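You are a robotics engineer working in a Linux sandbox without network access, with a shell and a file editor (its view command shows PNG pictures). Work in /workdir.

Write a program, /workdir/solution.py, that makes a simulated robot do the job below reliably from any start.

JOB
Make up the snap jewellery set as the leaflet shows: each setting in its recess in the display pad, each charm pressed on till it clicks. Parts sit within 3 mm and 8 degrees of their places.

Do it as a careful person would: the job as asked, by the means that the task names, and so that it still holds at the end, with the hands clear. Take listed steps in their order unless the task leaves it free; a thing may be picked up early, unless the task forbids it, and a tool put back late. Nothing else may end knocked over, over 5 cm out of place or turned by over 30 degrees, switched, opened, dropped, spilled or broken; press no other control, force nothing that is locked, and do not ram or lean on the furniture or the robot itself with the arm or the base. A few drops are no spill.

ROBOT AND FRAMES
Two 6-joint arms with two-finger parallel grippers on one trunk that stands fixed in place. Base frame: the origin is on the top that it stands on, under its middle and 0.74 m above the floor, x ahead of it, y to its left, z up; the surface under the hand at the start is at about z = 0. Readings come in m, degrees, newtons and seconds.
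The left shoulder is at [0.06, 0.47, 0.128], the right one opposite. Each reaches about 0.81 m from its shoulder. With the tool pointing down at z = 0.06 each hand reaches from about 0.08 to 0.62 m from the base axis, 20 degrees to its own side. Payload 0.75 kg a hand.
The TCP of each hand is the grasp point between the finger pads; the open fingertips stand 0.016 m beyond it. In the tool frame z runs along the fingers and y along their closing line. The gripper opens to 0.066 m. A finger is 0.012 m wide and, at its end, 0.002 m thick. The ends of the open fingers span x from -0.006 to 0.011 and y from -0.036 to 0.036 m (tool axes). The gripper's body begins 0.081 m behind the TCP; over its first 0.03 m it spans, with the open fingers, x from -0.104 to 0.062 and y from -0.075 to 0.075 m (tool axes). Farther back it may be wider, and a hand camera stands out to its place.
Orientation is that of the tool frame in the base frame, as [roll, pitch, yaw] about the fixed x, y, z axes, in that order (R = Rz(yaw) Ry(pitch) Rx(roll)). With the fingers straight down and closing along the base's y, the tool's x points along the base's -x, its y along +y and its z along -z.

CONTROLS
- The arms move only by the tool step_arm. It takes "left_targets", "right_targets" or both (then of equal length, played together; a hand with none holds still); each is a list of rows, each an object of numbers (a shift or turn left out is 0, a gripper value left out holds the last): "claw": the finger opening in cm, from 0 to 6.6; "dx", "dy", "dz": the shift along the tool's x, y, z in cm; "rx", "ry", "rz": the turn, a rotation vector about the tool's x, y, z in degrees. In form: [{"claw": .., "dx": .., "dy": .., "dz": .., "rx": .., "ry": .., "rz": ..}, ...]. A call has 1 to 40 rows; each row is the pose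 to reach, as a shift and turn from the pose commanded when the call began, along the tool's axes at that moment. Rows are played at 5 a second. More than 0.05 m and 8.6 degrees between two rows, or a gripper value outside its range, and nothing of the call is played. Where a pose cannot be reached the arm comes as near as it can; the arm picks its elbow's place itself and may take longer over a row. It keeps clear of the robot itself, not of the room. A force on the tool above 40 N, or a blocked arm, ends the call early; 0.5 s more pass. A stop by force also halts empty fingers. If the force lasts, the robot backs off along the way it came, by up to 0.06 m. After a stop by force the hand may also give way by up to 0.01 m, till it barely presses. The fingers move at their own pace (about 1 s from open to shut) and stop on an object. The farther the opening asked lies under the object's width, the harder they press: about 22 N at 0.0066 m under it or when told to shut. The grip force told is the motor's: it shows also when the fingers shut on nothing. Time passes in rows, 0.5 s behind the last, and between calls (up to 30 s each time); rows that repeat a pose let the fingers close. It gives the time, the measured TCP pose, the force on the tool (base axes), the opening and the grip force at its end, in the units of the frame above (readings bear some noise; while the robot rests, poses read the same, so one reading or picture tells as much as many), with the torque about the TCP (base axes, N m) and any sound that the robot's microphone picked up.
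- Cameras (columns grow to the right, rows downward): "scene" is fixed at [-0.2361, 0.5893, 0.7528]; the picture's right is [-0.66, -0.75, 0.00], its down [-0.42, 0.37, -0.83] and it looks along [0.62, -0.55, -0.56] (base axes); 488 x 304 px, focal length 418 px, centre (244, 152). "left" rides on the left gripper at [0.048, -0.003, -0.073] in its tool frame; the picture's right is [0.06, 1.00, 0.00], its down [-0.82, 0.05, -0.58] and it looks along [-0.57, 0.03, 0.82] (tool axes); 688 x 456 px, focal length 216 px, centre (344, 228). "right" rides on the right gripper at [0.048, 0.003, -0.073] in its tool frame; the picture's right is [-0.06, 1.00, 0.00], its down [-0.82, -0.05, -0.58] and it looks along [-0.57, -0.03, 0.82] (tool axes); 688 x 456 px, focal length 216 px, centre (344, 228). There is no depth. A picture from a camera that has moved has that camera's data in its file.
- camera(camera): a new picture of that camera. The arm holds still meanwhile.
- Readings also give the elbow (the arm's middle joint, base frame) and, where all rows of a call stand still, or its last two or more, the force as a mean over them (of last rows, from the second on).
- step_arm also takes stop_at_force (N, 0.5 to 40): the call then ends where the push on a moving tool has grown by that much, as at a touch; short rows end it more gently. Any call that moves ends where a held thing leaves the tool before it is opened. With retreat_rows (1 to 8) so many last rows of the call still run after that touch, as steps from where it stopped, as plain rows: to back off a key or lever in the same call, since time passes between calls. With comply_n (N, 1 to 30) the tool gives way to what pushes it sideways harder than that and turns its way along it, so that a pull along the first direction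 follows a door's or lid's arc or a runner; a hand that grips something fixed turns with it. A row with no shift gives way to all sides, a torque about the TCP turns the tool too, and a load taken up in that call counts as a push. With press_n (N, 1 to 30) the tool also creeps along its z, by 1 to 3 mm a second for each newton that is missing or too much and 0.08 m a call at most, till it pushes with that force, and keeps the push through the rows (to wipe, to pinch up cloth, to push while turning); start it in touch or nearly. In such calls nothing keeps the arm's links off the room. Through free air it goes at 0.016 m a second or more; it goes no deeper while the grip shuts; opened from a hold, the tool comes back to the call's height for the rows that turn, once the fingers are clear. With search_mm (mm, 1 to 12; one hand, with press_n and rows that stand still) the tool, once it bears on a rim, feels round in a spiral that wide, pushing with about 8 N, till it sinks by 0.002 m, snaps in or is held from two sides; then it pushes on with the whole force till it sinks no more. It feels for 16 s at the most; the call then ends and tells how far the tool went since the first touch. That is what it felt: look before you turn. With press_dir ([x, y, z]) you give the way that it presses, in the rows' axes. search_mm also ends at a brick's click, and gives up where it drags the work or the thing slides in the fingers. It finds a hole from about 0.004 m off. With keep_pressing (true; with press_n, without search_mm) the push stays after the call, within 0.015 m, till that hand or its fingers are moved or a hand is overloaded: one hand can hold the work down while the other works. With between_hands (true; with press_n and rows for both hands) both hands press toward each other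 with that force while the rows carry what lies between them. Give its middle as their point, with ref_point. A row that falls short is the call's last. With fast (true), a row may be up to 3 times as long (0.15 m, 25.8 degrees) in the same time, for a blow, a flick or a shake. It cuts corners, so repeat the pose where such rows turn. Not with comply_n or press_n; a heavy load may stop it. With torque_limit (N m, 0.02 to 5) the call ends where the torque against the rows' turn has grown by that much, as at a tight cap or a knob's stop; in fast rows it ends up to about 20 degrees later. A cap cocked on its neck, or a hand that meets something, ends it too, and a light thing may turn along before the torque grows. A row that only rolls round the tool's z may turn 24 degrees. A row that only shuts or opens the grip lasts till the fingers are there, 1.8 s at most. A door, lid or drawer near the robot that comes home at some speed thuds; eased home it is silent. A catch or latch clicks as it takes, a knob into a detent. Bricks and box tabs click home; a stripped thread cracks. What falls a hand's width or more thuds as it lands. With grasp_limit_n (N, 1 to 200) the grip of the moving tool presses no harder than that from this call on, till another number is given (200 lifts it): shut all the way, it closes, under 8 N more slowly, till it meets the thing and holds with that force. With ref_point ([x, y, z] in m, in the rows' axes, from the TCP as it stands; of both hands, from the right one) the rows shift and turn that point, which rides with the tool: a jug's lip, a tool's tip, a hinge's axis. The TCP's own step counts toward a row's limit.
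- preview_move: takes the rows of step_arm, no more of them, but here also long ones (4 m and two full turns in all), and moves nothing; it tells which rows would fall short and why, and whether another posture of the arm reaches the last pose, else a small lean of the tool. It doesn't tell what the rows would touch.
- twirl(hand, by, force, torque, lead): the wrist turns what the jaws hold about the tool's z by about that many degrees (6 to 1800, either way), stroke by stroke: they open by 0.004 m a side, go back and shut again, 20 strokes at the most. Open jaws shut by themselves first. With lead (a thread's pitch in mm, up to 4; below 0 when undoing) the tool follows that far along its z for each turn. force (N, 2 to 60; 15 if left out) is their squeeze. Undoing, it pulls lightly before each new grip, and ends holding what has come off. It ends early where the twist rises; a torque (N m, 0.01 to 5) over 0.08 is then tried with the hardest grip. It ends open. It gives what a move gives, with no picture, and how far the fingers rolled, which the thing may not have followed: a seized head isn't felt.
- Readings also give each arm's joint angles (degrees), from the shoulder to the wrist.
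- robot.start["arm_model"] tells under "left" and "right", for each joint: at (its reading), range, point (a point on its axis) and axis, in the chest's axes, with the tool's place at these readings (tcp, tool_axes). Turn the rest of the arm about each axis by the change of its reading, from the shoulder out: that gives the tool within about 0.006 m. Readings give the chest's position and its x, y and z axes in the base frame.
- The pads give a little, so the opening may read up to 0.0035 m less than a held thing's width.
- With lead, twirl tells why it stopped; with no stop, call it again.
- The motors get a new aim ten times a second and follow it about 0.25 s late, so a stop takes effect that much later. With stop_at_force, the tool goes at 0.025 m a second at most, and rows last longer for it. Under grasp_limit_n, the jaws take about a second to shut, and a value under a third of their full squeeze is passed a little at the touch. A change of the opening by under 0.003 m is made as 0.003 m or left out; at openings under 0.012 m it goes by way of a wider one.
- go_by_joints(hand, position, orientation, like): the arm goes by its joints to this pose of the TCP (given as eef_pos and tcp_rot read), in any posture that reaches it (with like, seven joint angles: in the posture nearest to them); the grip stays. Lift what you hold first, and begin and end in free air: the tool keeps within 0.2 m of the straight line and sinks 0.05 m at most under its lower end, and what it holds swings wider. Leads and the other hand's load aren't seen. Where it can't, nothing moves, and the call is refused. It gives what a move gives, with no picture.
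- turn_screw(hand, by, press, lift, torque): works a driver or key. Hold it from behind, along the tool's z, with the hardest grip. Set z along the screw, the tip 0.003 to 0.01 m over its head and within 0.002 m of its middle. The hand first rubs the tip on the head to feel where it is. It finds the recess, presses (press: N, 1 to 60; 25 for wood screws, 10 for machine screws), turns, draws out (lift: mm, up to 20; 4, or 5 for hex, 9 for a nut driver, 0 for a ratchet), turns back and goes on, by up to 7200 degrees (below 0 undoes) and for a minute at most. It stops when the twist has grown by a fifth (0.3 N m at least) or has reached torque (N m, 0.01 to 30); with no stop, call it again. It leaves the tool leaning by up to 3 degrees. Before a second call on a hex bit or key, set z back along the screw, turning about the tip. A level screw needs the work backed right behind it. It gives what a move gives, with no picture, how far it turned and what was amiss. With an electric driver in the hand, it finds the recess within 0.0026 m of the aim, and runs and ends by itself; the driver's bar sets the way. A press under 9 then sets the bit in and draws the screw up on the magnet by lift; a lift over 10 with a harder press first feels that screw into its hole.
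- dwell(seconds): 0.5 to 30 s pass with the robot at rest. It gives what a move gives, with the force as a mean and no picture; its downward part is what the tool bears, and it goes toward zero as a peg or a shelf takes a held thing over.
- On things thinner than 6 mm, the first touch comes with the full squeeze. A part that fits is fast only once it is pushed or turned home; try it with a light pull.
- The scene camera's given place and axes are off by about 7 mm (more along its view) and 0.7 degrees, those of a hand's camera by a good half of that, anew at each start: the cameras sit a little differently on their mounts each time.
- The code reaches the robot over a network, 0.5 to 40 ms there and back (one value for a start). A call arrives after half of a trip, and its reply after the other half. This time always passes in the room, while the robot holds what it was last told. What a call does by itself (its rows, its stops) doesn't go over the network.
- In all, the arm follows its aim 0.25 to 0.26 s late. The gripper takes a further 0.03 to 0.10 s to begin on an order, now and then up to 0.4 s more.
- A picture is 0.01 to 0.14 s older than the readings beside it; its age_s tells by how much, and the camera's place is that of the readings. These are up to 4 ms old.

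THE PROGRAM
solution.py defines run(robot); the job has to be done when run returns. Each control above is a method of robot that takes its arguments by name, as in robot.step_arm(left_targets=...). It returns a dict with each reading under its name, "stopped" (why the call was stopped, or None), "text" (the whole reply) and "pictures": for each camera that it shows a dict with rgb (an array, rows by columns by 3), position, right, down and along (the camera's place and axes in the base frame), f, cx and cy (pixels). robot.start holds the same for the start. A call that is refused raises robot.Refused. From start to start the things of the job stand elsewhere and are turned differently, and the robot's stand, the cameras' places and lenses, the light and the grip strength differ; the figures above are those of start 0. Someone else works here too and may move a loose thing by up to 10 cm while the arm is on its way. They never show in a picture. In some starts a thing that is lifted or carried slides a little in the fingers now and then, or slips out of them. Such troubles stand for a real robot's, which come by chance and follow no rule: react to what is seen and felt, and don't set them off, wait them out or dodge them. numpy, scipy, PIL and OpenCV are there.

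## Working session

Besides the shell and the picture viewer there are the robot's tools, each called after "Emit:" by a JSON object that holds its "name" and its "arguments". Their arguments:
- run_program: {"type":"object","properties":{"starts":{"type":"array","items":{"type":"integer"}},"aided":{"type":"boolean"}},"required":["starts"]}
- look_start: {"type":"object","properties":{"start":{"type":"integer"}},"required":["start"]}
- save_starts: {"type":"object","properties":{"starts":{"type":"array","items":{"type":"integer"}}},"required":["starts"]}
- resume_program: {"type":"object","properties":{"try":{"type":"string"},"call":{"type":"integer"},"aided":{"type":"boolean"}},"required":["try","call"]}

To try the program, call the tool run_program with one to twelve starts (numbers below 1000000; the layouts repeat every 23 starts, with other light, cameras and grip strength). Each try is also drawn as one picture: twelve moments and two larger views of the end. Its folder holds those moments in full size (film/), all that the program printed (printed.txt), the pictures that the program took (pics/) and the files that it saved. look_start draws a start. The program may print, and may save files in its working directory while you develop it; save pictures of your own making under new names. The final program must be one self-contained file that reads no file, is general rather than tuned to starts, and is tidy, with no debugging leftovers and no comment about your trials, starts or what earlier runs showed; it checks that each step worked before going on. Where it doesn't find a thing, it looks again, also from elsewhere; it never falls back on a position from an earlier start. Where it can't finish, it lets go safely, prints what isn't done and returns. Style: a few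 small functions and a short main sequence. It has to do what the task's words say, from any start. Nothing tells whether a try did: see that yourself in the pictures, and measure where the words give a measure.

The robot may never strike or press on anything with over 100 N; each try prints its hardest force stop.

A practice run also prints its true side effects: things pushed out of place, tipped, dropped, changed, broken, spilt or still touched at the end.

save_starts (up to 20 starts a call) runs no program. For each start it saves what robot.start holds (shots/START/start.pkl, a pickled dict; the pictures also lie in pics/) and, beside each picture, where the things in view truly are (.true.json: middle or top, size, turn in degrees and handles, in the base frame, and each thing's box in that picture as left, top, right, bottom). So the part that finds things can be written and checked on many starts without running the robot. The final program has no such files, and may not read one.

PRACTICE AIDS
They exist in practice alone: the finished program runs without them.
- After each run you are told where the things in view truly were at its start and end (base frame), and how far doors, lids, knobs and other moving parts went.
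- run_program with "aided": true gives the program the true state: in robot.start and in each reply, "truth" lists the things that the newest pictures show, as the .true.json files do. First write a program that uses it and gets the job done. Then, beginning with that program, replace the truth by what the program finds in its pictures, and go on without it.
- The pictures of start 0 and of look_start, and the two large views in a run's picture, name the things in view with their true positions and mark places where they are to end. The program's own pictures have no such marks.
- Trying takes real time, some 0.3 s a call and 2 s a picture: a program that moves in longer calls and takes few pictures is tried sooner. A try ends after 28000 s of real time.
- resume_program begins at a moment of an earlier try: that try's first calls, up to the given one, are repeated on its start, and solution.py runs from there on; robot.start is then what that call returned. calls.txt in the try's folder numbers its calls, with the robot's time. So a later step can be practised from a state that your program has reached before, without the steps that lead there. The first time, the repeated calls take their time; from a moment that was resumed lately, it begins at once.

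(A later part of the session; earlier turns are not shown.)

```bash
cd /workdir && ls && wc -l src/*.py && cat build.sh && cat src/a_base.py src/b_arm.py
```

```text
al.py
ba0.pkl
build.sh
cams.py
charms.pkl
core.py
core_old.py
d.sh
data.pkl
dev.py
e1.pkl
e1.py
e2.pkl
e2.py
e3.py
e4.pkl
e4.py
e5.py
e6.py
e7.py
e8.py
exp_drop.py
exp_fall.py
exp_flip.py
f1.py
f2.py
f3.py
fallen.pkl
fing.pkl
fing2.pkl
fitpad.py
fitshape.py
fric.py
lay.py
leaf0.pkl
leaf1.pkl
leaf3.pkl
leaf4.pkl
look.py
m1.py
m2.py
m3.py
mkdata.py
mont.py
pics
runs
shots
solution.py
src
src_015
src_016
src_old
start0
stat.sh
state10.pkl
t1.py
t10.py
t11.py
t12.py
t13.py
t14.py
t15.py
t16.py
t17.py
t18.py
t19.py
t2.py
t20.py
t21.py
t22.py
t23.py
t24.py
t25.py
t26.py
t27.py
t28.py
t29.py
t3.py
t30.py
t31.py
t32.py
t33.py
t34.py
t35.py
t36.py
t37.py
t38.py
t39.py
t4.py
t40.py
t41.py
t42.py
t43.py
t44.py
t45.py
t46.py
t47.py
t5.py
t50.py
t51.py
t52.py
t53.py
t54.py
t55.py
t56.py
t57.py
t58.py
t6.py
t7.py
t8.py
t9.py
tools.py
v
x_common.py
x_fine.py
x_phys.py
x_survey.py
x_tips.py
   86 src/a_base.py
  233 src/b_arm.py
  102 src/c_view.py
  164 src/d_pad.py
   37 src/dev.py
   61 src/e_room.py
  171 src/f_find.py
  125 src/g_bench.py
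  126 src/h_move.py
  253 src/i_pick.py
  243 src/j_job.py
 1601 total
#!/bin/bash
# ./build.sh [extra.py] : dev build;  ./build.sh final : tidy build
cd /workdir; cat src/[a-z]_*.py > all.tmp; (cat all.tmp; echo "def trace(*a): pass"; echo "def trace_calibration(*a): pass") > core.py
if [ "$1" = final ]; then grep -v '^ *trace[(_]' all.tmp > solution.py; else cat all.tmp $1 src/dev.py > solution.py; fi; rm all.tmp; python -c "import solution"
"""Make up the snap jewellery set: five settings into the display pad, twelve charms on top."""
import copy
import itertools
from collections import namedtuple

import cv2
import numpy as np
from scipy.ndimage import gaussian_filter1d
from scipy.spatial.transform import Rotation

MM = 0.001
DEG = np.pi / 180


class Mishap(Exception):
    """A step did not work out, so the part has to be found and tried again."""


# ---------------------------------------------------------------- geometry

def frame(shift=(0, 0, 0), turn=(0, 0, 0)):
    """A 4x4 pose from a shift and a rotation vector."""
    pose = np.eye(4)
    pose[:3, :3] = cv2.Rodrigues(np.array(turn, float))[0]
    pose[:3, 3] = shift
    return pose


def flat(x, y, z=0.0, yaw=0.0):
    return frame((x, y, z), (0, 0, yaw))


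def from_axes(position, axes):
    pose = frame(position)
    pose[:3, :3] = Rotation.from_matrix(np.transpose(axes)).as_matrix()
    return pose


def inverse(pose):
    return np.linalg.inv(pose)


def apply(pose, points):
    return np.asarray(points) @ pose[:3, :3].T + pose[:3, 3]


def turn_of(pose):
    return Rotation.from_matrix(pose[:3, :3]).as_rotvec()


def yaw_of(pose):
    return np.arctan2(pose[1, 0], pose[0, 0])


def wrap(angle):
    return (angle + np.pi) % (2 * np.pi) - np.pi


def norm(vectors):
    return np.linalg.norm(vectors, axis=-1)


def raised(pose, height):
    return frame((0, 0, height)) @ pose


def level(pose, height):
    return flat(pose[0, 3], pose[1, 3], height, yaw_of(pose))


def tool_pose(point, heading, lean=0.0, side=0.0):
    """Fingers down at a point, the camera facing `heading`, the fingers leant toward it."""
    return flat(*point, heading) @ frame(turn=(side, 0, 0)) @ frame(turn=(0, np.pi - lean, 0))


def robust_fit(residuals, x, spread, scale):
    """Least squares that discounts residuals above `scale`, with a prior of `spread` about zero."""
    for _ in range(4):
        r = residuals(x)
        slopes = np.stack([residuals(x + 1e-6 * unit) - r for unit in np.eye(len(x))]) / 1e-6
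        weighted = slopes / (1 + (r / scale) ** 2)
        x = x - np.linalg.solve(weighted @ slopes.T + np.diag(spread ** -2.0),
                                weighted @ r + x / spread ** 2)
    return x


# ---------------------------------------------------------------- the arms

JOINTS = [0, 1, 3, 4, 5, 6]
OPEN = 0.066
PADS = np.array([3, 0, 16.9]) * MM  # the middle of the fingertips' ends, in the tool frame
ELBOW_ROOM = 0.55  # how far to the side an elbow may swing, for the wall
STIFFNESS = np.array([1, 2, 1.5, 1, 1, 1])  # of the joints, relative to each other
# How far joint zeros (6), camera mount (shift, turn) and arm base (shift, turn) may be off.
ERROR_SPREAD = np.r_[[2 * DEG] * 6, 2 * MM, 2 * MM, 8 * MM, [0.3 * DEG] * 3,
                     0.03, 0.03, 0.01, [0.5 * DEG] * 3]


class Arm:
    """One arm: its kinematics, its measured errors, and moves that allow for sag and friction."""

    def __init__(self, robot, side):
        self.robot, self.side = robot, side
        start, model = robot.start, robot.start["arm_model"][side]
        chest = from_axes(start["chest position"], start["chest axes"])
        axes = np.array(model["axis"])[JOINTS] @ chest[:3, :3].T
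        self.axes = axes / norm(axes)[:, None]
        self.pivots = apply(chest, model["point"])[JOINTS]
        self.home = np.radians(model["at"])[JOINTS]
        self.limits = np.radians(model["range"])[JOINTS]
        self.tool = chest @ from_axes(model["tcp"], model["tool_axes"])
        self.errors, self.calibrated = np.zeros(len(ERROR_SPREAD)), False
        self.q, self.load, self.snapped = self.home, None, False
        self.read(start)
        self.mount = inverse(self.chain(self.q)[0]) @ camera_pose(start["pictures"][side])
        self.aim, self.anchored = self.q - self.softness(self.q)[0], False

    def chain(self, q):
        """The tool's pose and Jacobian at joint readings q, as the robot reckons them."""
        pose, axes, pivots = np.eye(4), [], []
        for axis, pivot, angle in zip(self.axes, self.pivots, q - self.home):
            axes.append(pose[:3, :3] @ axis)
            pivots.append(apply(pose, pivot))
            step = frame(turn=axis * angle)
            step[:3, 3] = pivot - step[:3, :3] @ pivot
            pose = pose @ step
        pose = pose @ self.tool
        return pose, np.c_[np.cross(axes, pose[:3, 3] - pivots), axes].T

    def unchain(self, goal, q):
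        """The joint readings near q that give the pose `goal`, or None."""
        for _ in range(25):
            pose, jacobian = self.chain(q)
            miss = np.r_[goal[:3, 3] - pose[:3, 3], turn_of(goal @ inverse(pose))]
            if norm(miss) < 1e-6:
                return q
            step = np.linalg.solve(jacobian.T @ jacobian + 1e-7 * np.eye(6), jacobian.T @ miss)
            q = q + step * min(1, 0.6 / np.abs(step).max())
        return None

    def base(self):
        return frame(self.errors[12:15], self.errors[15:])

    def tcp(self, q=None):
        """Where the tool truly is at joint readings q."""
        return self.base() @ self.chain((self.q if q is None else q) + self.errors[:6])[0]

    def eye(self):
        """The camera's true pose in the tool frame."""
        return self.mount @ frame(self.errors[6:9], self.errors[9:12])

    def solve(self, pose, stretch=0.597):
        """The joint readings (elbow up, wrist bent down) that truly give `pose`, or None."""
        goal = inverse(self.base()) @ pose
        wrist = apply(goal, (0, 0, -0.2)) - self.pivots[1]
        if not 0.2 < norm(wrist) < stretch:
            return None
        bearing = np.arctan2(wrist[1], wrist[0])
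        roll = wrap(bearing - yaw_of(goal) - np.pi)
        q = self.unchain(goal, np.array([bearing, 0.3, 1.5, 0, 1.3, roll]))
        if q is None:
            return None
        q = q - self.errors[:6]
        inside = (q > self.limits[:, 0] + 4 * DEG) & (q < self.limits[:, 1] - 4 * DEG)
        pan, tilt = (frame(turn=self.axes[k] * (q[k] - self.home[k])) for k in (0, 1))
        elbow = self.pivots[1] + apply(pan @ tilt, self.pivots[2] - self.pivots[1])
        bent = q[4] > 12 * DEG and abs(q[3]) < 80 * DEG
        return q if inside.all() and bent and abs(elbow[1]) < ELBOW_ROOM else None

    def read(self, reply):
        pose = frame(reply[self.side + "_eef_pos"])
        pose[:3, :3] = Rotation.from_euler("xyz", reply[self.side + "_tcp_rot"], True).as_matrix()
        rough = np.radians(reply[self.side + "_joint angles"])[JOINTS]
        fine = self.unchain(pose, rough)
        self.q = rough if fine is None else fine
        self.width = reply[self.side + "_grip_width"]
        self.push = reply[self.side + "_contact_force"][2]
        self.snapped |= any(sound in str(reply.get("heard")) for sound in ("snap", "click"))

    def softness(self, q):
        """How far each joint sags at q, and how far its aim must lead it to make it move."""
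        load = norm(apply(self.chain(q)[0], (0, 0, -0.2))[:2] - self.pivots[1, :2])
        return (np.array([0, 2.5 * load - 0.1, 0.5, 0, 0, 0]) * DEG,
                np.array([0.22, 1.35 * load, 0.45, 0.15, 0.13, 0.3]) * DEG)

    def anchor(self):
        """In free air, command the pose that the arm is in, so that its aim is known exactly."""
        self.aim = self.q - self.softness(self.q)[0]
        pose = self.chain(self.aim)[0]
        angles = Rotation.from_matrix(pose[:3, :3]).as_euler("xyz", True)
        self.read(self.robot.go_by_joints(
            hand=self.side, position=pose[:3, 3].tolist(), orientation=angles.tolist(),
            like=np.insert(np.degrees(self.aim), 2, 0).tolist()))
        self.anchored = True

    def rows(self, aims, claw=None):
        origin, rows = inverse(self.chain(self.aim)[0]), []
        for aim in aims:
            step = origin @ self.chain(aim)[0]
            values = np.r_[step[:3, 3] * 100, np.degrees(turn_of(step))].tolist()
            rows.append(dict(zip(("dx", "dy", "dz", "rx", "ry", "rz"), values)))
            if claw is not None:
                rows[-1]["claw"] = float(min(claw, OPEN) * 100)
        return {self.side + "_targets": rows}

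    def play(self, aims, claw=None):
        """Run the motors through a list of joint aims."""
        reply = self.robot.step_arm(**self.rows(aims, claw))
        self.aim = aims[-1]
        self.read(reply)
        if reply["stopped"] or "out of reach" in reply["text"]:
            self.lose_aim(reply["stopped"] or "the arm could not follow")

    def lose_aim(self, why):
        """Give up a move after which the commanded pose is no longer known."""
        self.aim, self.anchored = self.q - self.softness(self.q)[0], False
        raise Mishap(why)

    def move(self, *path, claw=None, pace=0.04):
        """Go through postures, at most `pace` metres a row, and come to rest at the last."""
        corners = [self.aim]
        for here, goal in zip((self.q, *path), path):
            sag, lead = self.softness(goal)
            corners.append(goal - sag + lead * np.clip((goal - here) / (0.2 * DEG), -1, 1))
        way = np.vstack([np.linspace(a, b, 6, endpoint=False) for a, b in zip(corners, corners[1:])]
                        + [corners[-1]])
        poses = [self.chain(q)[0] for q in way]
        steps = [inverse(a) @ b for a, b in zip(poses, poses[1:])]
        time = np.cumsum([0] + [max(norm(s[:3, 3]) / pace, norm(turn_of(s)) / (8 * DEG), 1e-6)
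                                for s in steps])
        ticks = np.linspace(0, time[-1], int(time[-1]) + 2)[1:]
        aims = list(np.transpose([np.interp(ticks, time, joint) for joint in way.T]))
        aims += [corners[-1]] * 2
        for first in range(0, len(aims), 40):
            self.play(aims[first:first + 40], claw)

    def grip(self, claw):
        """Let the joints rest where they are, then set the fingers."""
        rest = self.q - self.softness(self.q)[0]
        self.play([rest])
        self.play([rest] * 3, claw)

    def landing(self, point):
        """The posture that brings the TCP to `point` by the shoulder and two wrist joints alone."""
        q, free = self.q.copy(), [1, 3, 4]
        for _ in range(3):
            jacobian = self.base()[:3, :3] @ self.chain(q + self.errors[:6])[1][:3]
            q[free] += np.linalg.solve(jacobian[:, free], point - self.tcp(q)[:3, 3])
        return q

    def line_up(self, pose, height, tolerance, span=0.0, claw=None):
        """Stand `height` above a pose so that lowering the shoulder alone lands on it.

        The joints stick and slip, so the wrist, whose slips are the shortest, is sent back
        and brought up again until it happens to rest within `tolerance`, which also holds
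        for points that lie `span` to the side of the tool.
        """
        above = self.solve(pose)
        if above is None:
            raise Mishap("the place is out of reach")
        above[1] += height / self.chain(above)[1][2, 1]
        self.move(above, claw=claw, pace=0.015)
        sag, lead = self.softness(self.q)
        rest = self.q - sag
        for _ in range(8):
            landing = self.landing(pose[:3, 3])
            miss = (landing - self.q) * (0, 0, 0, 1, 1, 0)
            miss[5] = turn_of(inverse(self.tcp(landing)) @ pose)[2]
            way = np.sign(miss) * (np.abs(miss) * (0, 0, 0, 0.2, 0.2, span) > tolerance)
            if not way.any():
                break
            rest[3:] = (self.q + miss * np.abs(way))[3:]
            aim = rest + way * lead
            back = aim - way * np.maximum(np.abs(miss), 1.0 * DEG)
            self.play([back, back, aim, aim])

    def lower(self, point, push=0.0):
        """Move the shoulder alone till the TCP is at `point`, aiming `push` metres deeper still."""
        sag, lead = self.softness(self.q)
        aim, turn = self.q - sag, self.landing(point - (0, 0, push))[1] - self.q[1]
        aim[1] += turn + np.sign(turn) * lead[1]
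        self.play(list(np.linspace(self.q - sag, aim, 6)[1:]) + [aim] * 2)

    def land(self, point, tolerance):
        """Come down to a point, or till a touch; the shoulder jerks, so it may take tries."""
        push = 0.0
        for attempt in range(8):
            if attempt:
                self.lower(point, -8 * MM)
            self.lower(point, push)
            height = self.tcp()[2, 3] - point[2]
            trace("   land", round(push / MM, 1), round(height / MM, 1), self.push)
            if abs(height) < tolerance * (1 + attempt / 8) or self.push > 5:
                break
            push = np.clip(push + 0.6 * height, -5 * MM, 3 * MM)
        if height > 3 * MM:
            raise Mishap("something is in the way of the fingers")

    def press(self, depth):
        """Aim `depth` deeper, sharing it among the joints so that the push stays vertical."""
        jacobian = self.chain(self.q)[1]
        give = jacobian[2] / STIFFNESS
        aim = self.aim - give * depth / (jacobian[2] @ give)
        self.play([(self.aim + aim) / 2, aim, aim, aim])

    def wiggle(self, radius):
        """Keep up the push and feel round in a circle with the wrist."""
        angles = np.linspace(0, 2.25 * np.pi, 10)
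        circle = np.outer(np.cos(angles), np.eye(6)[3]) + np.outer(np.sin(angles), np.eye(6)[4])
        circle[:, 5] = 0.5 * np.sin(2 * angles)
        self.play(list(self.aim + circle * radius / 0.2) + [self.aim] * 2)

    def look(self):
        picture = self.robot.camera(camera=self.side)["pictures"][self.side]
        fine = self.unchain(camera_pose(picture) @ inverse(self.mount), self.q)
        self.q = self.q if fine is None else fine
        return View(self, picture)
```

```bash
cd /workdir && cat src/c_view.py src/d_pad.py src/e_room.py
```

```text
# ---------------------------------------------------------------- pictures

# The outline of a finger, in the tool frame, from its inner face.
FINGER = np.array([(-22, 3, -55), (-8.9, 1.9, -8), (-1.7, 0.3, 16.5), (8.7, 0.3, 16.5),
                   (13.5, 11.2, -8), (18, 30, -30), (18, 150, -30), (-22, 150, -55)]) * MM


def camera_pose(picture):
    return from_axes(picture["position"], [picture[k] for k in ("right", "down", "along")])


class View:
    """A hand camera's picture, with the arm's posture at the time."""

    def __init__(self, arm, picture):
        self.arm, self.q, self.width = arm, arm.q, arm.width
        self.tone = cv2.GaussianBlur(np.log(np.float32(picture["rgb"]) + 20), (0, 0), 0.6)
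        self.f, self.centre = picture["f"], np.array([picture["cx"], picture["cy"]]) - 0.5
        self.place()

    def place(self):
        """Work out the camera's pose and what the fingers hide, from the arm's known errors."""
        self.tcp = self.arm.tcp(self.q)
        self.pose = self.tcp @ self.arm.eye()
        free = np.zeros(self.tone.shape[:2], np.uint8)
        free[1:3 * len(free) // 4, 1:-1] = 1
        for side in (-1, 1):
            finger = (FINGER + (0, self.width / 2, 0)) * (1, side, 1)
            cv2.fillPoly(free, [self.project(apply(self.tcp, finger)).round().astype(np.int32)], 0)
        self.free = cv2.erode(free, np.ones((7, 7))).astype(np.float32)

    def without(self, things):
        """This view with the places where these parts show left out."""
        view = copy.copy(self)
        view.free = self.free.copy()
        for thing in things:
            body = np.vstack([apply(thing.pose, 1.1 * thing.shape.points + (0, 0, height))
                              for height in (0, PLATE + STUD)])
            cv2.fillConvexPoly(view.free, cv2.convexHull(self.project(body).astype(np.int32)), 0)
        return view

    def project(self, points, pose=None):
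        pose = self.pose if pose is None else pose
        local = (points - pose[:3, 3]) @ pose[:3, :3]
        return local[..., :2] / np.maximum(local[..., 2:], 1e-3) * self.f + self.centre

    def sees(self, points):
        return sample(self.free, self.project(points)) > 0.5

    def profiles(self, pose, points, tangents, offsets):
        """Colour slopes across a model's edges, at pixel offsets from where they would show."""
        pixels = self.project(apply(pose, points))
        along = self.project(apply(pose, points + 1e-4 * tangents)) - pixels
        along /= norm(along)[:, None] + 1e-12
        across = along[:, ::-1] * (-1, 1)
        spots = pixels[:, None] + offsets[:, None] * across[:, None]
        slopes = sum(sample(self.tone, spots + k * along[:, None] + across[:, None] / 2)
                     - sample(self.tone, spots + k * along[:, None] - across[:, None] / 2)
                     for k in (-1, 0, 1)) / 3
        return pixels, across, slopes

    def edges(self, model, pose, reach):
        """Find a model's edges within `reach` pixels: model points, their pixels and normals."""
        points, tangents, colours = model(apply(inverse(pose), self.pose[:3, 3]))
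        seen = self.sees(apply(pose, points))
        offsets = np.arange(-reach, reach + 0.1, 0.5)
        pixels, across, slopes = self.profiles(pose, points, tangents, offsets)
        strength = np.einsum("nkc,nc->nk", slopes, colours)
        best = 1 + np.argmax((strength * np.exp(-0.5 * (offsets / reach) ** 2))[:, 1:-1], 1)
        before, peak, after = (strength[np.arange(len(best)), best + k] for k in (-1, 0, 1))
        shift = offsets[best] + 0.25 * (before - after) / np.minimum(before + after - 2 * peak, -1e-6)
        good = seen & (peak > 0.035) & (peak >= before) & (peak >= after)
        return points[good], (pixels + shift[:, None] * across)[good], across[good], seen.sum()

    def misses(self, edges, pose, camera=None):
        """How many pixels the found edges lie from those of the model at `pose`."""
        points, pixels, across, _ = edges
        return ((self.project(apply(pose, points), camera) - pixels) * across).sum(1)


def sample(image, pixels):
    """The image's values at an array of pixel positions; zero outside it."""
    grid = np.clip(pixels, -9, 9999).astype(np.float32)
    grid = grid.reshape(-1, grid.shape[-2] if grid.ndim > 1 else 1, 2)
    return cv2.remap(image, grid, None, cv2.INTER_LINEAR).reshape(pixels.shape[:-1] + image.shape[2:])


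def refine(views, model, pose, spread, reaches):
    """Fit a model's pose to its edges; returns it with the count and share of edges that agree."""
    change = np.zeros(6)
    for reach in reaches:
        found = [view.edges(model, pose @ frame(change[:3], change[3:]), reach) for view in views]

        def misses(x):
            moved = pose @ frame(x[:3], x[3:])
            return np.concatenate([view.misses(e, moved) for view, e in zip(views, found)])
        change = robust_fit(misses, change, np.asarray(spread, float), reach / 5)
    pixels_per_mm = views[0].f * MM / norm(views[0].pose[:3, 3] - pose[:3, 3])
    count = (np.abs(misses(change)) < max(0.8, 0.6 * pixels_per_mm)).sum()
    return pose @ frame(change[:3], change[3:]), count, count / max(sum(e[3] for e in found), 1)


# ---------------------------------------------------------------- shapes

def hull(*circles):
    """Points and outward normals round the hull of circles (x, y, radius in mm, anticlockwise)."""
    circles = np.array(circles, float)
    ahead = np.roll(circles, -1, 0)
    gaps = ahead - circles
    sides = np.arctan2(gaps[:, 1], gaps[:, 0]) - np.arccos(-gaps[:, 2] / norm(gaps[:, :2]))
    rim = []
    for circle, following, begin, end in zip(circles, ahead, np.roll(sides, 1), sides):
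        sweep = (end - begin) % (2 * np.pi)
        rim += [(*circle, begin + t * sweep) for t in spaced(sweep * circle[2])]
        rim += [(*(circle + t * (following - circle)), end)
                for t in spaced(norm(following[:2] - circle[:2]))]
    x, y, radius, angle = np.transpose(rim)
    normals = np.c_[np.cos(angle), np.sin(angle), 0 * x]
    return (np.c_[x, y, 0 * x] + radius[:, None] * normals) * MM, normals


def spaced(length):
    count = int(round(length / 2.5))
    return (np.arange(count) + 0.5) / max(count, 1)


def mirrored(*circles):
    """A symmetric outline, from circles whose hull gives its half with positive y."""
    points, normals = hull(*circles)
    keep = (points[:, 1] > 0) & (normals[:, 1] > -0.6)
    return tuple(np.vstack([half[keep], half[keep] * (1, -1, 1)]) for half in (points, normals))


Shape = namedtuple("Shape", "points normals studs grips")
# In mm; a setting's x runs from its round end toward its point. `studs` are in the leaflet's
# order. `grips` (x, y, turn, width) are where the fingers may take the part, the best first.
SETTINGS = {
    "slide": Shape(*mirrored((0, 0, 14), (101, 0, 3), (78, 0, 13)),
                   [(0, 0), (26, 0), (52, 0), (78, 0)],
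                   [(x, 0, 0, 28 - x / 39) for x in (41, 26, 56, 12, 70, 2)]),
    "pendant": Shape(*mirrored((0, 0, 14.5), (69.7, 0, 5.1), (52, 0, 12.5)),
                     [(52, 0), (26, 0), (0, 0)], [(x, 0, 0, 29 - x / 13) for x in (27, 14, 42, 2)]),
    "heart": Shape(*mirrored((0, 14.5, 14.4), (39, 0, 3), (25, 0, 13)),
                   [(0, -14.5), (0, 14.5), (25, 0)],
                   [(6.9, -3.9, -33, 53.3), (6.9, 3.9, 33, 53.3), (0, 0, 0, 57.8)]),
    "earring": Shape(*mirrored((0, 0, 13), (20.9, 0, 5)), [(0, 0)],
                     [(0, 0, turn, 26) for turn in (0, 20, -20)]),
}
CHARM = Shape(*hull((0.01, 0, 9), (0, 0, 9)), [], [(0, 0, turn, 18) for turn in range(0, 180, 15)])
SOCKET = hull((0.01, 0, 3.4), (0, 0, 3.4))
FALLEN = {  # a charm that has been dropped, as seen from above
    "upturned": Shape(*map(np.vstack, zip(CHARM[:2], SOCKET)), [], CHARM.grips),
    "on edge": Shape(*hull((3, 6.5, 2.5), (-3, 6.5, 2.5), (-3, -6.5, 2.5), (3, -6.5, 2.5)),
                     [], [(0, 0, 0, 18)]),
}
PLATE, STUD, STUD_WIDTH, CHARM_TOP = 8 * MM, 4 * MM, 5.3 * MM, 11.7 * MM
FELT, RECESS_DEPTH, RECESS_PLAY = 18 * MM, 3 * MM, 0.8 * MM
FELT_EDGE = hull((79.9, 109.9, 0), (-79.9, 109.9, 0), (-79.9, -109.9, 0), (79.9, -109.9, 0))

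# The leaflet, in its order: each setting, its recess on the pad, and the colours of its charms.
Recess = namedtuple("Recess", "kind place colours")
LEAFLET = [
    Recess("slide", flat(52.2 * MM, 6.85 * MM, 0, -np.pi / 2), ("pink", "white", "blue", "pink")),
    Recess("pendant", flat(-52.85 * MM, -2.15 * MM), ("pink", "white", "green")),
    Recess("heart", flat(50.2 * MM, 70 * MM, 0, np.pi), ("blue", "green", "white")),
    Recess("earring", flat(-45.85 * MM, 60 * MM), ("yellow",)),
    Recess("earring", flat(-45.8 * MM, -64.3 * MM), ("yellow",)),
]
# First every setting goes into its recess, then every charm onto its stud.
Step = namedtuple("Step", "kind recess stud")
STEPS = [Step(recess.kind, number, None) for number, recess in enumerate(LEAFLET)] + [
    Step(colour, number, stud) for number, recess in enumerate(LEAFLET)
    for colour, stud in zip(recess.colours, SETTINGS[recess.kind].studs)]


def contours(shape):
    """Points and tangents of the lines that show on a setting: round its top and its studs."""
    lines = [(shape.points + shape.normals * out * MM + (0, 0, z * MM), shape.normals)
             for out, z in ((-1, 9.2), (0, 8.2))]
    ring = np.array([(np.cos(a), np.sin(a), 0) for a in np.arange(12) * np.pi / 6])
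    lines += [((ring * radius + (x, y, z)) * MM, ring)
              for x, y in shape.studs for radius, z in ((1.65, 13.2), (2.65, 11.5))]
    points, normals = (np.vstack(column) for column in zip(*lines))
    return points, np.cross((0, 0, 1), normals)


def pad_model(recesses):
    """The pad's edges as seen from an eye: points, tangents and the colour change across them."""
    bands = [(*FELT_EDGE, 0.43 * MM, -0.2 * MM, (0.7, 0, -0.7))]
    for kind, place, _ in recesses:
        points, normals = SETTINGS[kind][:2]
        bands.append((apply(place, points + RECESS_PLAY * normals), normals @ place[:3, :3].T,
                      -2.2 * MM, -0.37 * MM, (-0.6, -0.6, -0.6)))

    def model(eye):
        parts = []
        for points, normals, far_height, near_height, colour in bands:
            far = ((eye - points) * normals).sum(1) < 0
            lift = np.where(far, far_height, near_height)[:, None] * np.array([0, 0, 1])
            parts.append((points + lift, np.cross((0, 0, 1), normals),
                          np.tile(colour, (len(points), 1))))
        return tuple(np.vstack(column) for column in zip(*parts))
    return model


def fingers_model(eye):
    """The edges of the open fingers' ends, which show dark against whatever is behind them."""
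    points, tangents = [], []
    for side in (-1, 1):
        corners = (FINGER[1:5] + (0, OPEN / 2, 0)) * (1, side, 1)
        for begin, end in zip(corners, corners[1:]):
            points += [begin + t * (end - begin) for t in np.linspace(0.15, 0.85, 60)]
            tangents += [(begin - end) * side / norm(end - begin)] * 60
    return np.array(points), np.array(tangents), np.full((len(points), 3), 0.6)


# ---------------------------------------------------------------- calibration

def table_grid(low, high, step, height):
    x, y = np.meshgrid(np.arange(low[0], high[0], step), np.arange(low[1], high[1], step),
                       indexing="ij")
    return np.stack([x, y, np.full_like(x, height)], -1)


def find_pad(view, model, near):
    """Search the picture round `near` for the dark blue felt; returns its pose and the fit."""
    step = 3 * MM
    grid = table_grid(near[:2, 3] - 0.3, near[:2, 3] + 0.3, step, FELT)
    tone = sample(view.tone, view.project(grid))
    blue = np.clip((tone[..., 2] - tone[..., 0]) * 8, -1, 1) * view.sees(grid)
    patch = table_grid((-0.165, -0.165), (0.166, 0.166), step, 0)
    guesses = []
    for yaw in yaw_of(near) + np.arange(-30, 31, 5) * DEG:
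        beyond = (np.abs(apply(flat(0, 0, 0, -yaw), patch))[..., :2] - (0.08, 0.11)).max(-1)
        kernel = np.where(beyond < 0, 1, np.where(beyond < 0.025, -1, 0)).astype(np.float32)
        score = cv2.filter2D(blue, -1, kernel, borderType=cv2.BORDER_CONSTANT)
        guesses.append((score.max(), flat(*grid.reshape(-1, 3)[score.argmax()], yaw)))
    guesses.sort(key=lambda guess: -guess[0])
    fits = [refine([view], model, guess, [0.03] * 3 + [0.1] * 3, (14, 9, 6, 4, 2))
            for _, guess in guesses[:3]]
    return max(fits, key=lambda fit: fit[1])


def sight_fingers(views):
    """The fingers' edges, from the mean of several pictures, in which nothing else stays put."""
    view = copy.copy(views[0])
    view.tone, view.free = np.mean([v.tone for v in views], 0), np.ones_like(view.free)
    return view, view.edges(fingers_model, view.tcp, 8), None


def fit_errors(arm, sightings):
    """Find the arm's errors from views, each with the edges found of the pad or the fingers."""
    def misses(errors):
        arm.errors = errors
        tools = [arm.tcp(view.q) for view, _, _ in sightings]
        return np.concatenate([view.misses(edges, tool if pad is None else pad, tool @ arm.eye())
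                               for (view, edges, pad), tool in zip(sightings, tools)])
    errors = arm.errors
    for scale in (30, 5, 1):
        errors = robust_fit(misses, errors, ERROR_SPREAD / 4, scale)
    miss = np.median(np.abs(misses(errors)))
    for view, _, _ in sightings:
        view.place()
    return miss


# ---------------------------------------------------------------- room to move

SLOPE = frame(turn=(0, 36 * DEG, 0))  # of a leaflet's face
BOARD = SLOPE @ frame((0.15, 0, 0.165)), (0.15, 0.215, 0.165)  # a leaflet and what is behind it
# Where the hand must not go, as boxes (pose, half sizes) measured from the pad: the strip in
# which the leaflet may stand, the walls, and the kit and leaflet of the next workplace.
FURNITURE = [
    (flat(0.12, 0) @ BOARD[0], (0.15, 0.35, 0.165)),
    (flat(0.87, 0), (0.5, 2, 2)),
    (flat(0, -0.957), (2, 0.5, 2)),
    (flat(-0.04, 0.347), (0.056, 0.058, 0.045)),
    (flat(0.063, 0.372), (0.012, 0.067, 0.045)),
    (flat(0.118, 0.43), (0.012, 0.042, 0.045)),
    (flat(0, 0.62), (0.17, 0.18, 0.07)),
    (flat(0.17, 0.562) @ BOARD[0], BOARD[1]),
]


def hand_points(width):
    """Points on the outside of the fingers, the gripper's body and the camera (tool frame)."""
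    sections = ((3, 16.9, -3, 9), (5.5, 8, -6, 11), (8.5, 0, -8, 12), (15, -14, -14, 15),
                (23, -30, -21, 20), (27, -50, -27, 29))
    finger = [(x, width / 2 / MM + y, z) for thickness, z, back, front in sections
              for x in (back, (back + front) / 2, front) for y in (0, thickness)]
    body = [(-104, 35, -83), (-104, 35, -128), (-22, 75, -70), (22, 75, -70), (-30, 75, -105),
            (30, 75, -105), (62, 12, -75), (48, 12, -66), (45, 45, -200), (-45, 45, -200)]
    points = np.array(finger + body) * MM
    return np.vstack([points, points * (1, -1, 1)])


def octagon(centre, apothem, height):
    return [(flat(centre[0], centre[1], 0, k * np.pi / 4), (apothem, 0.414 * apothem, height))
            for k in range(4)]


def robot_boxes(arms):
    """The robot's own stand and the feet of its arms."""
    base = arms[0].base()
    boxes = octagon(base[:, 3], 0.053, 0.04)
    boxes += [(base, (0.04, 0.04, 0.1)), (base @ flat(-0.04, 0), (0.065, 0.025, 1))]
    for arm in arms:
        centre = apply(base, arm.pivots[1])
        boxes += octagon(centre, 0.102, 0.015) + octagon(centre, 0.072, 0.08)
        boxes += octagon(centre, 0.055, 0.17)
    return boxes


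def distances(points, boxes):
    """How far each point is from the nearest of the boxes; negative inside one."""
    least = np.ones(np.shape(points)[:-1])
    for pose, half in boxes:
        beyond = np.abs((points - pose[:3, 3]) @ pose[:3, :3]) - half
        least = np.minimum(least, norm(np.maximum(beyond, 0)) + np.minimum(beyond.max(-1), 0))
    return least


def clearance(poses, points, boxes):
    """How near the tool's points come to the boxes over several poses."""
    return distances(np.vstack([apply(pose, points) for pose in poses]), boxes).min()
```

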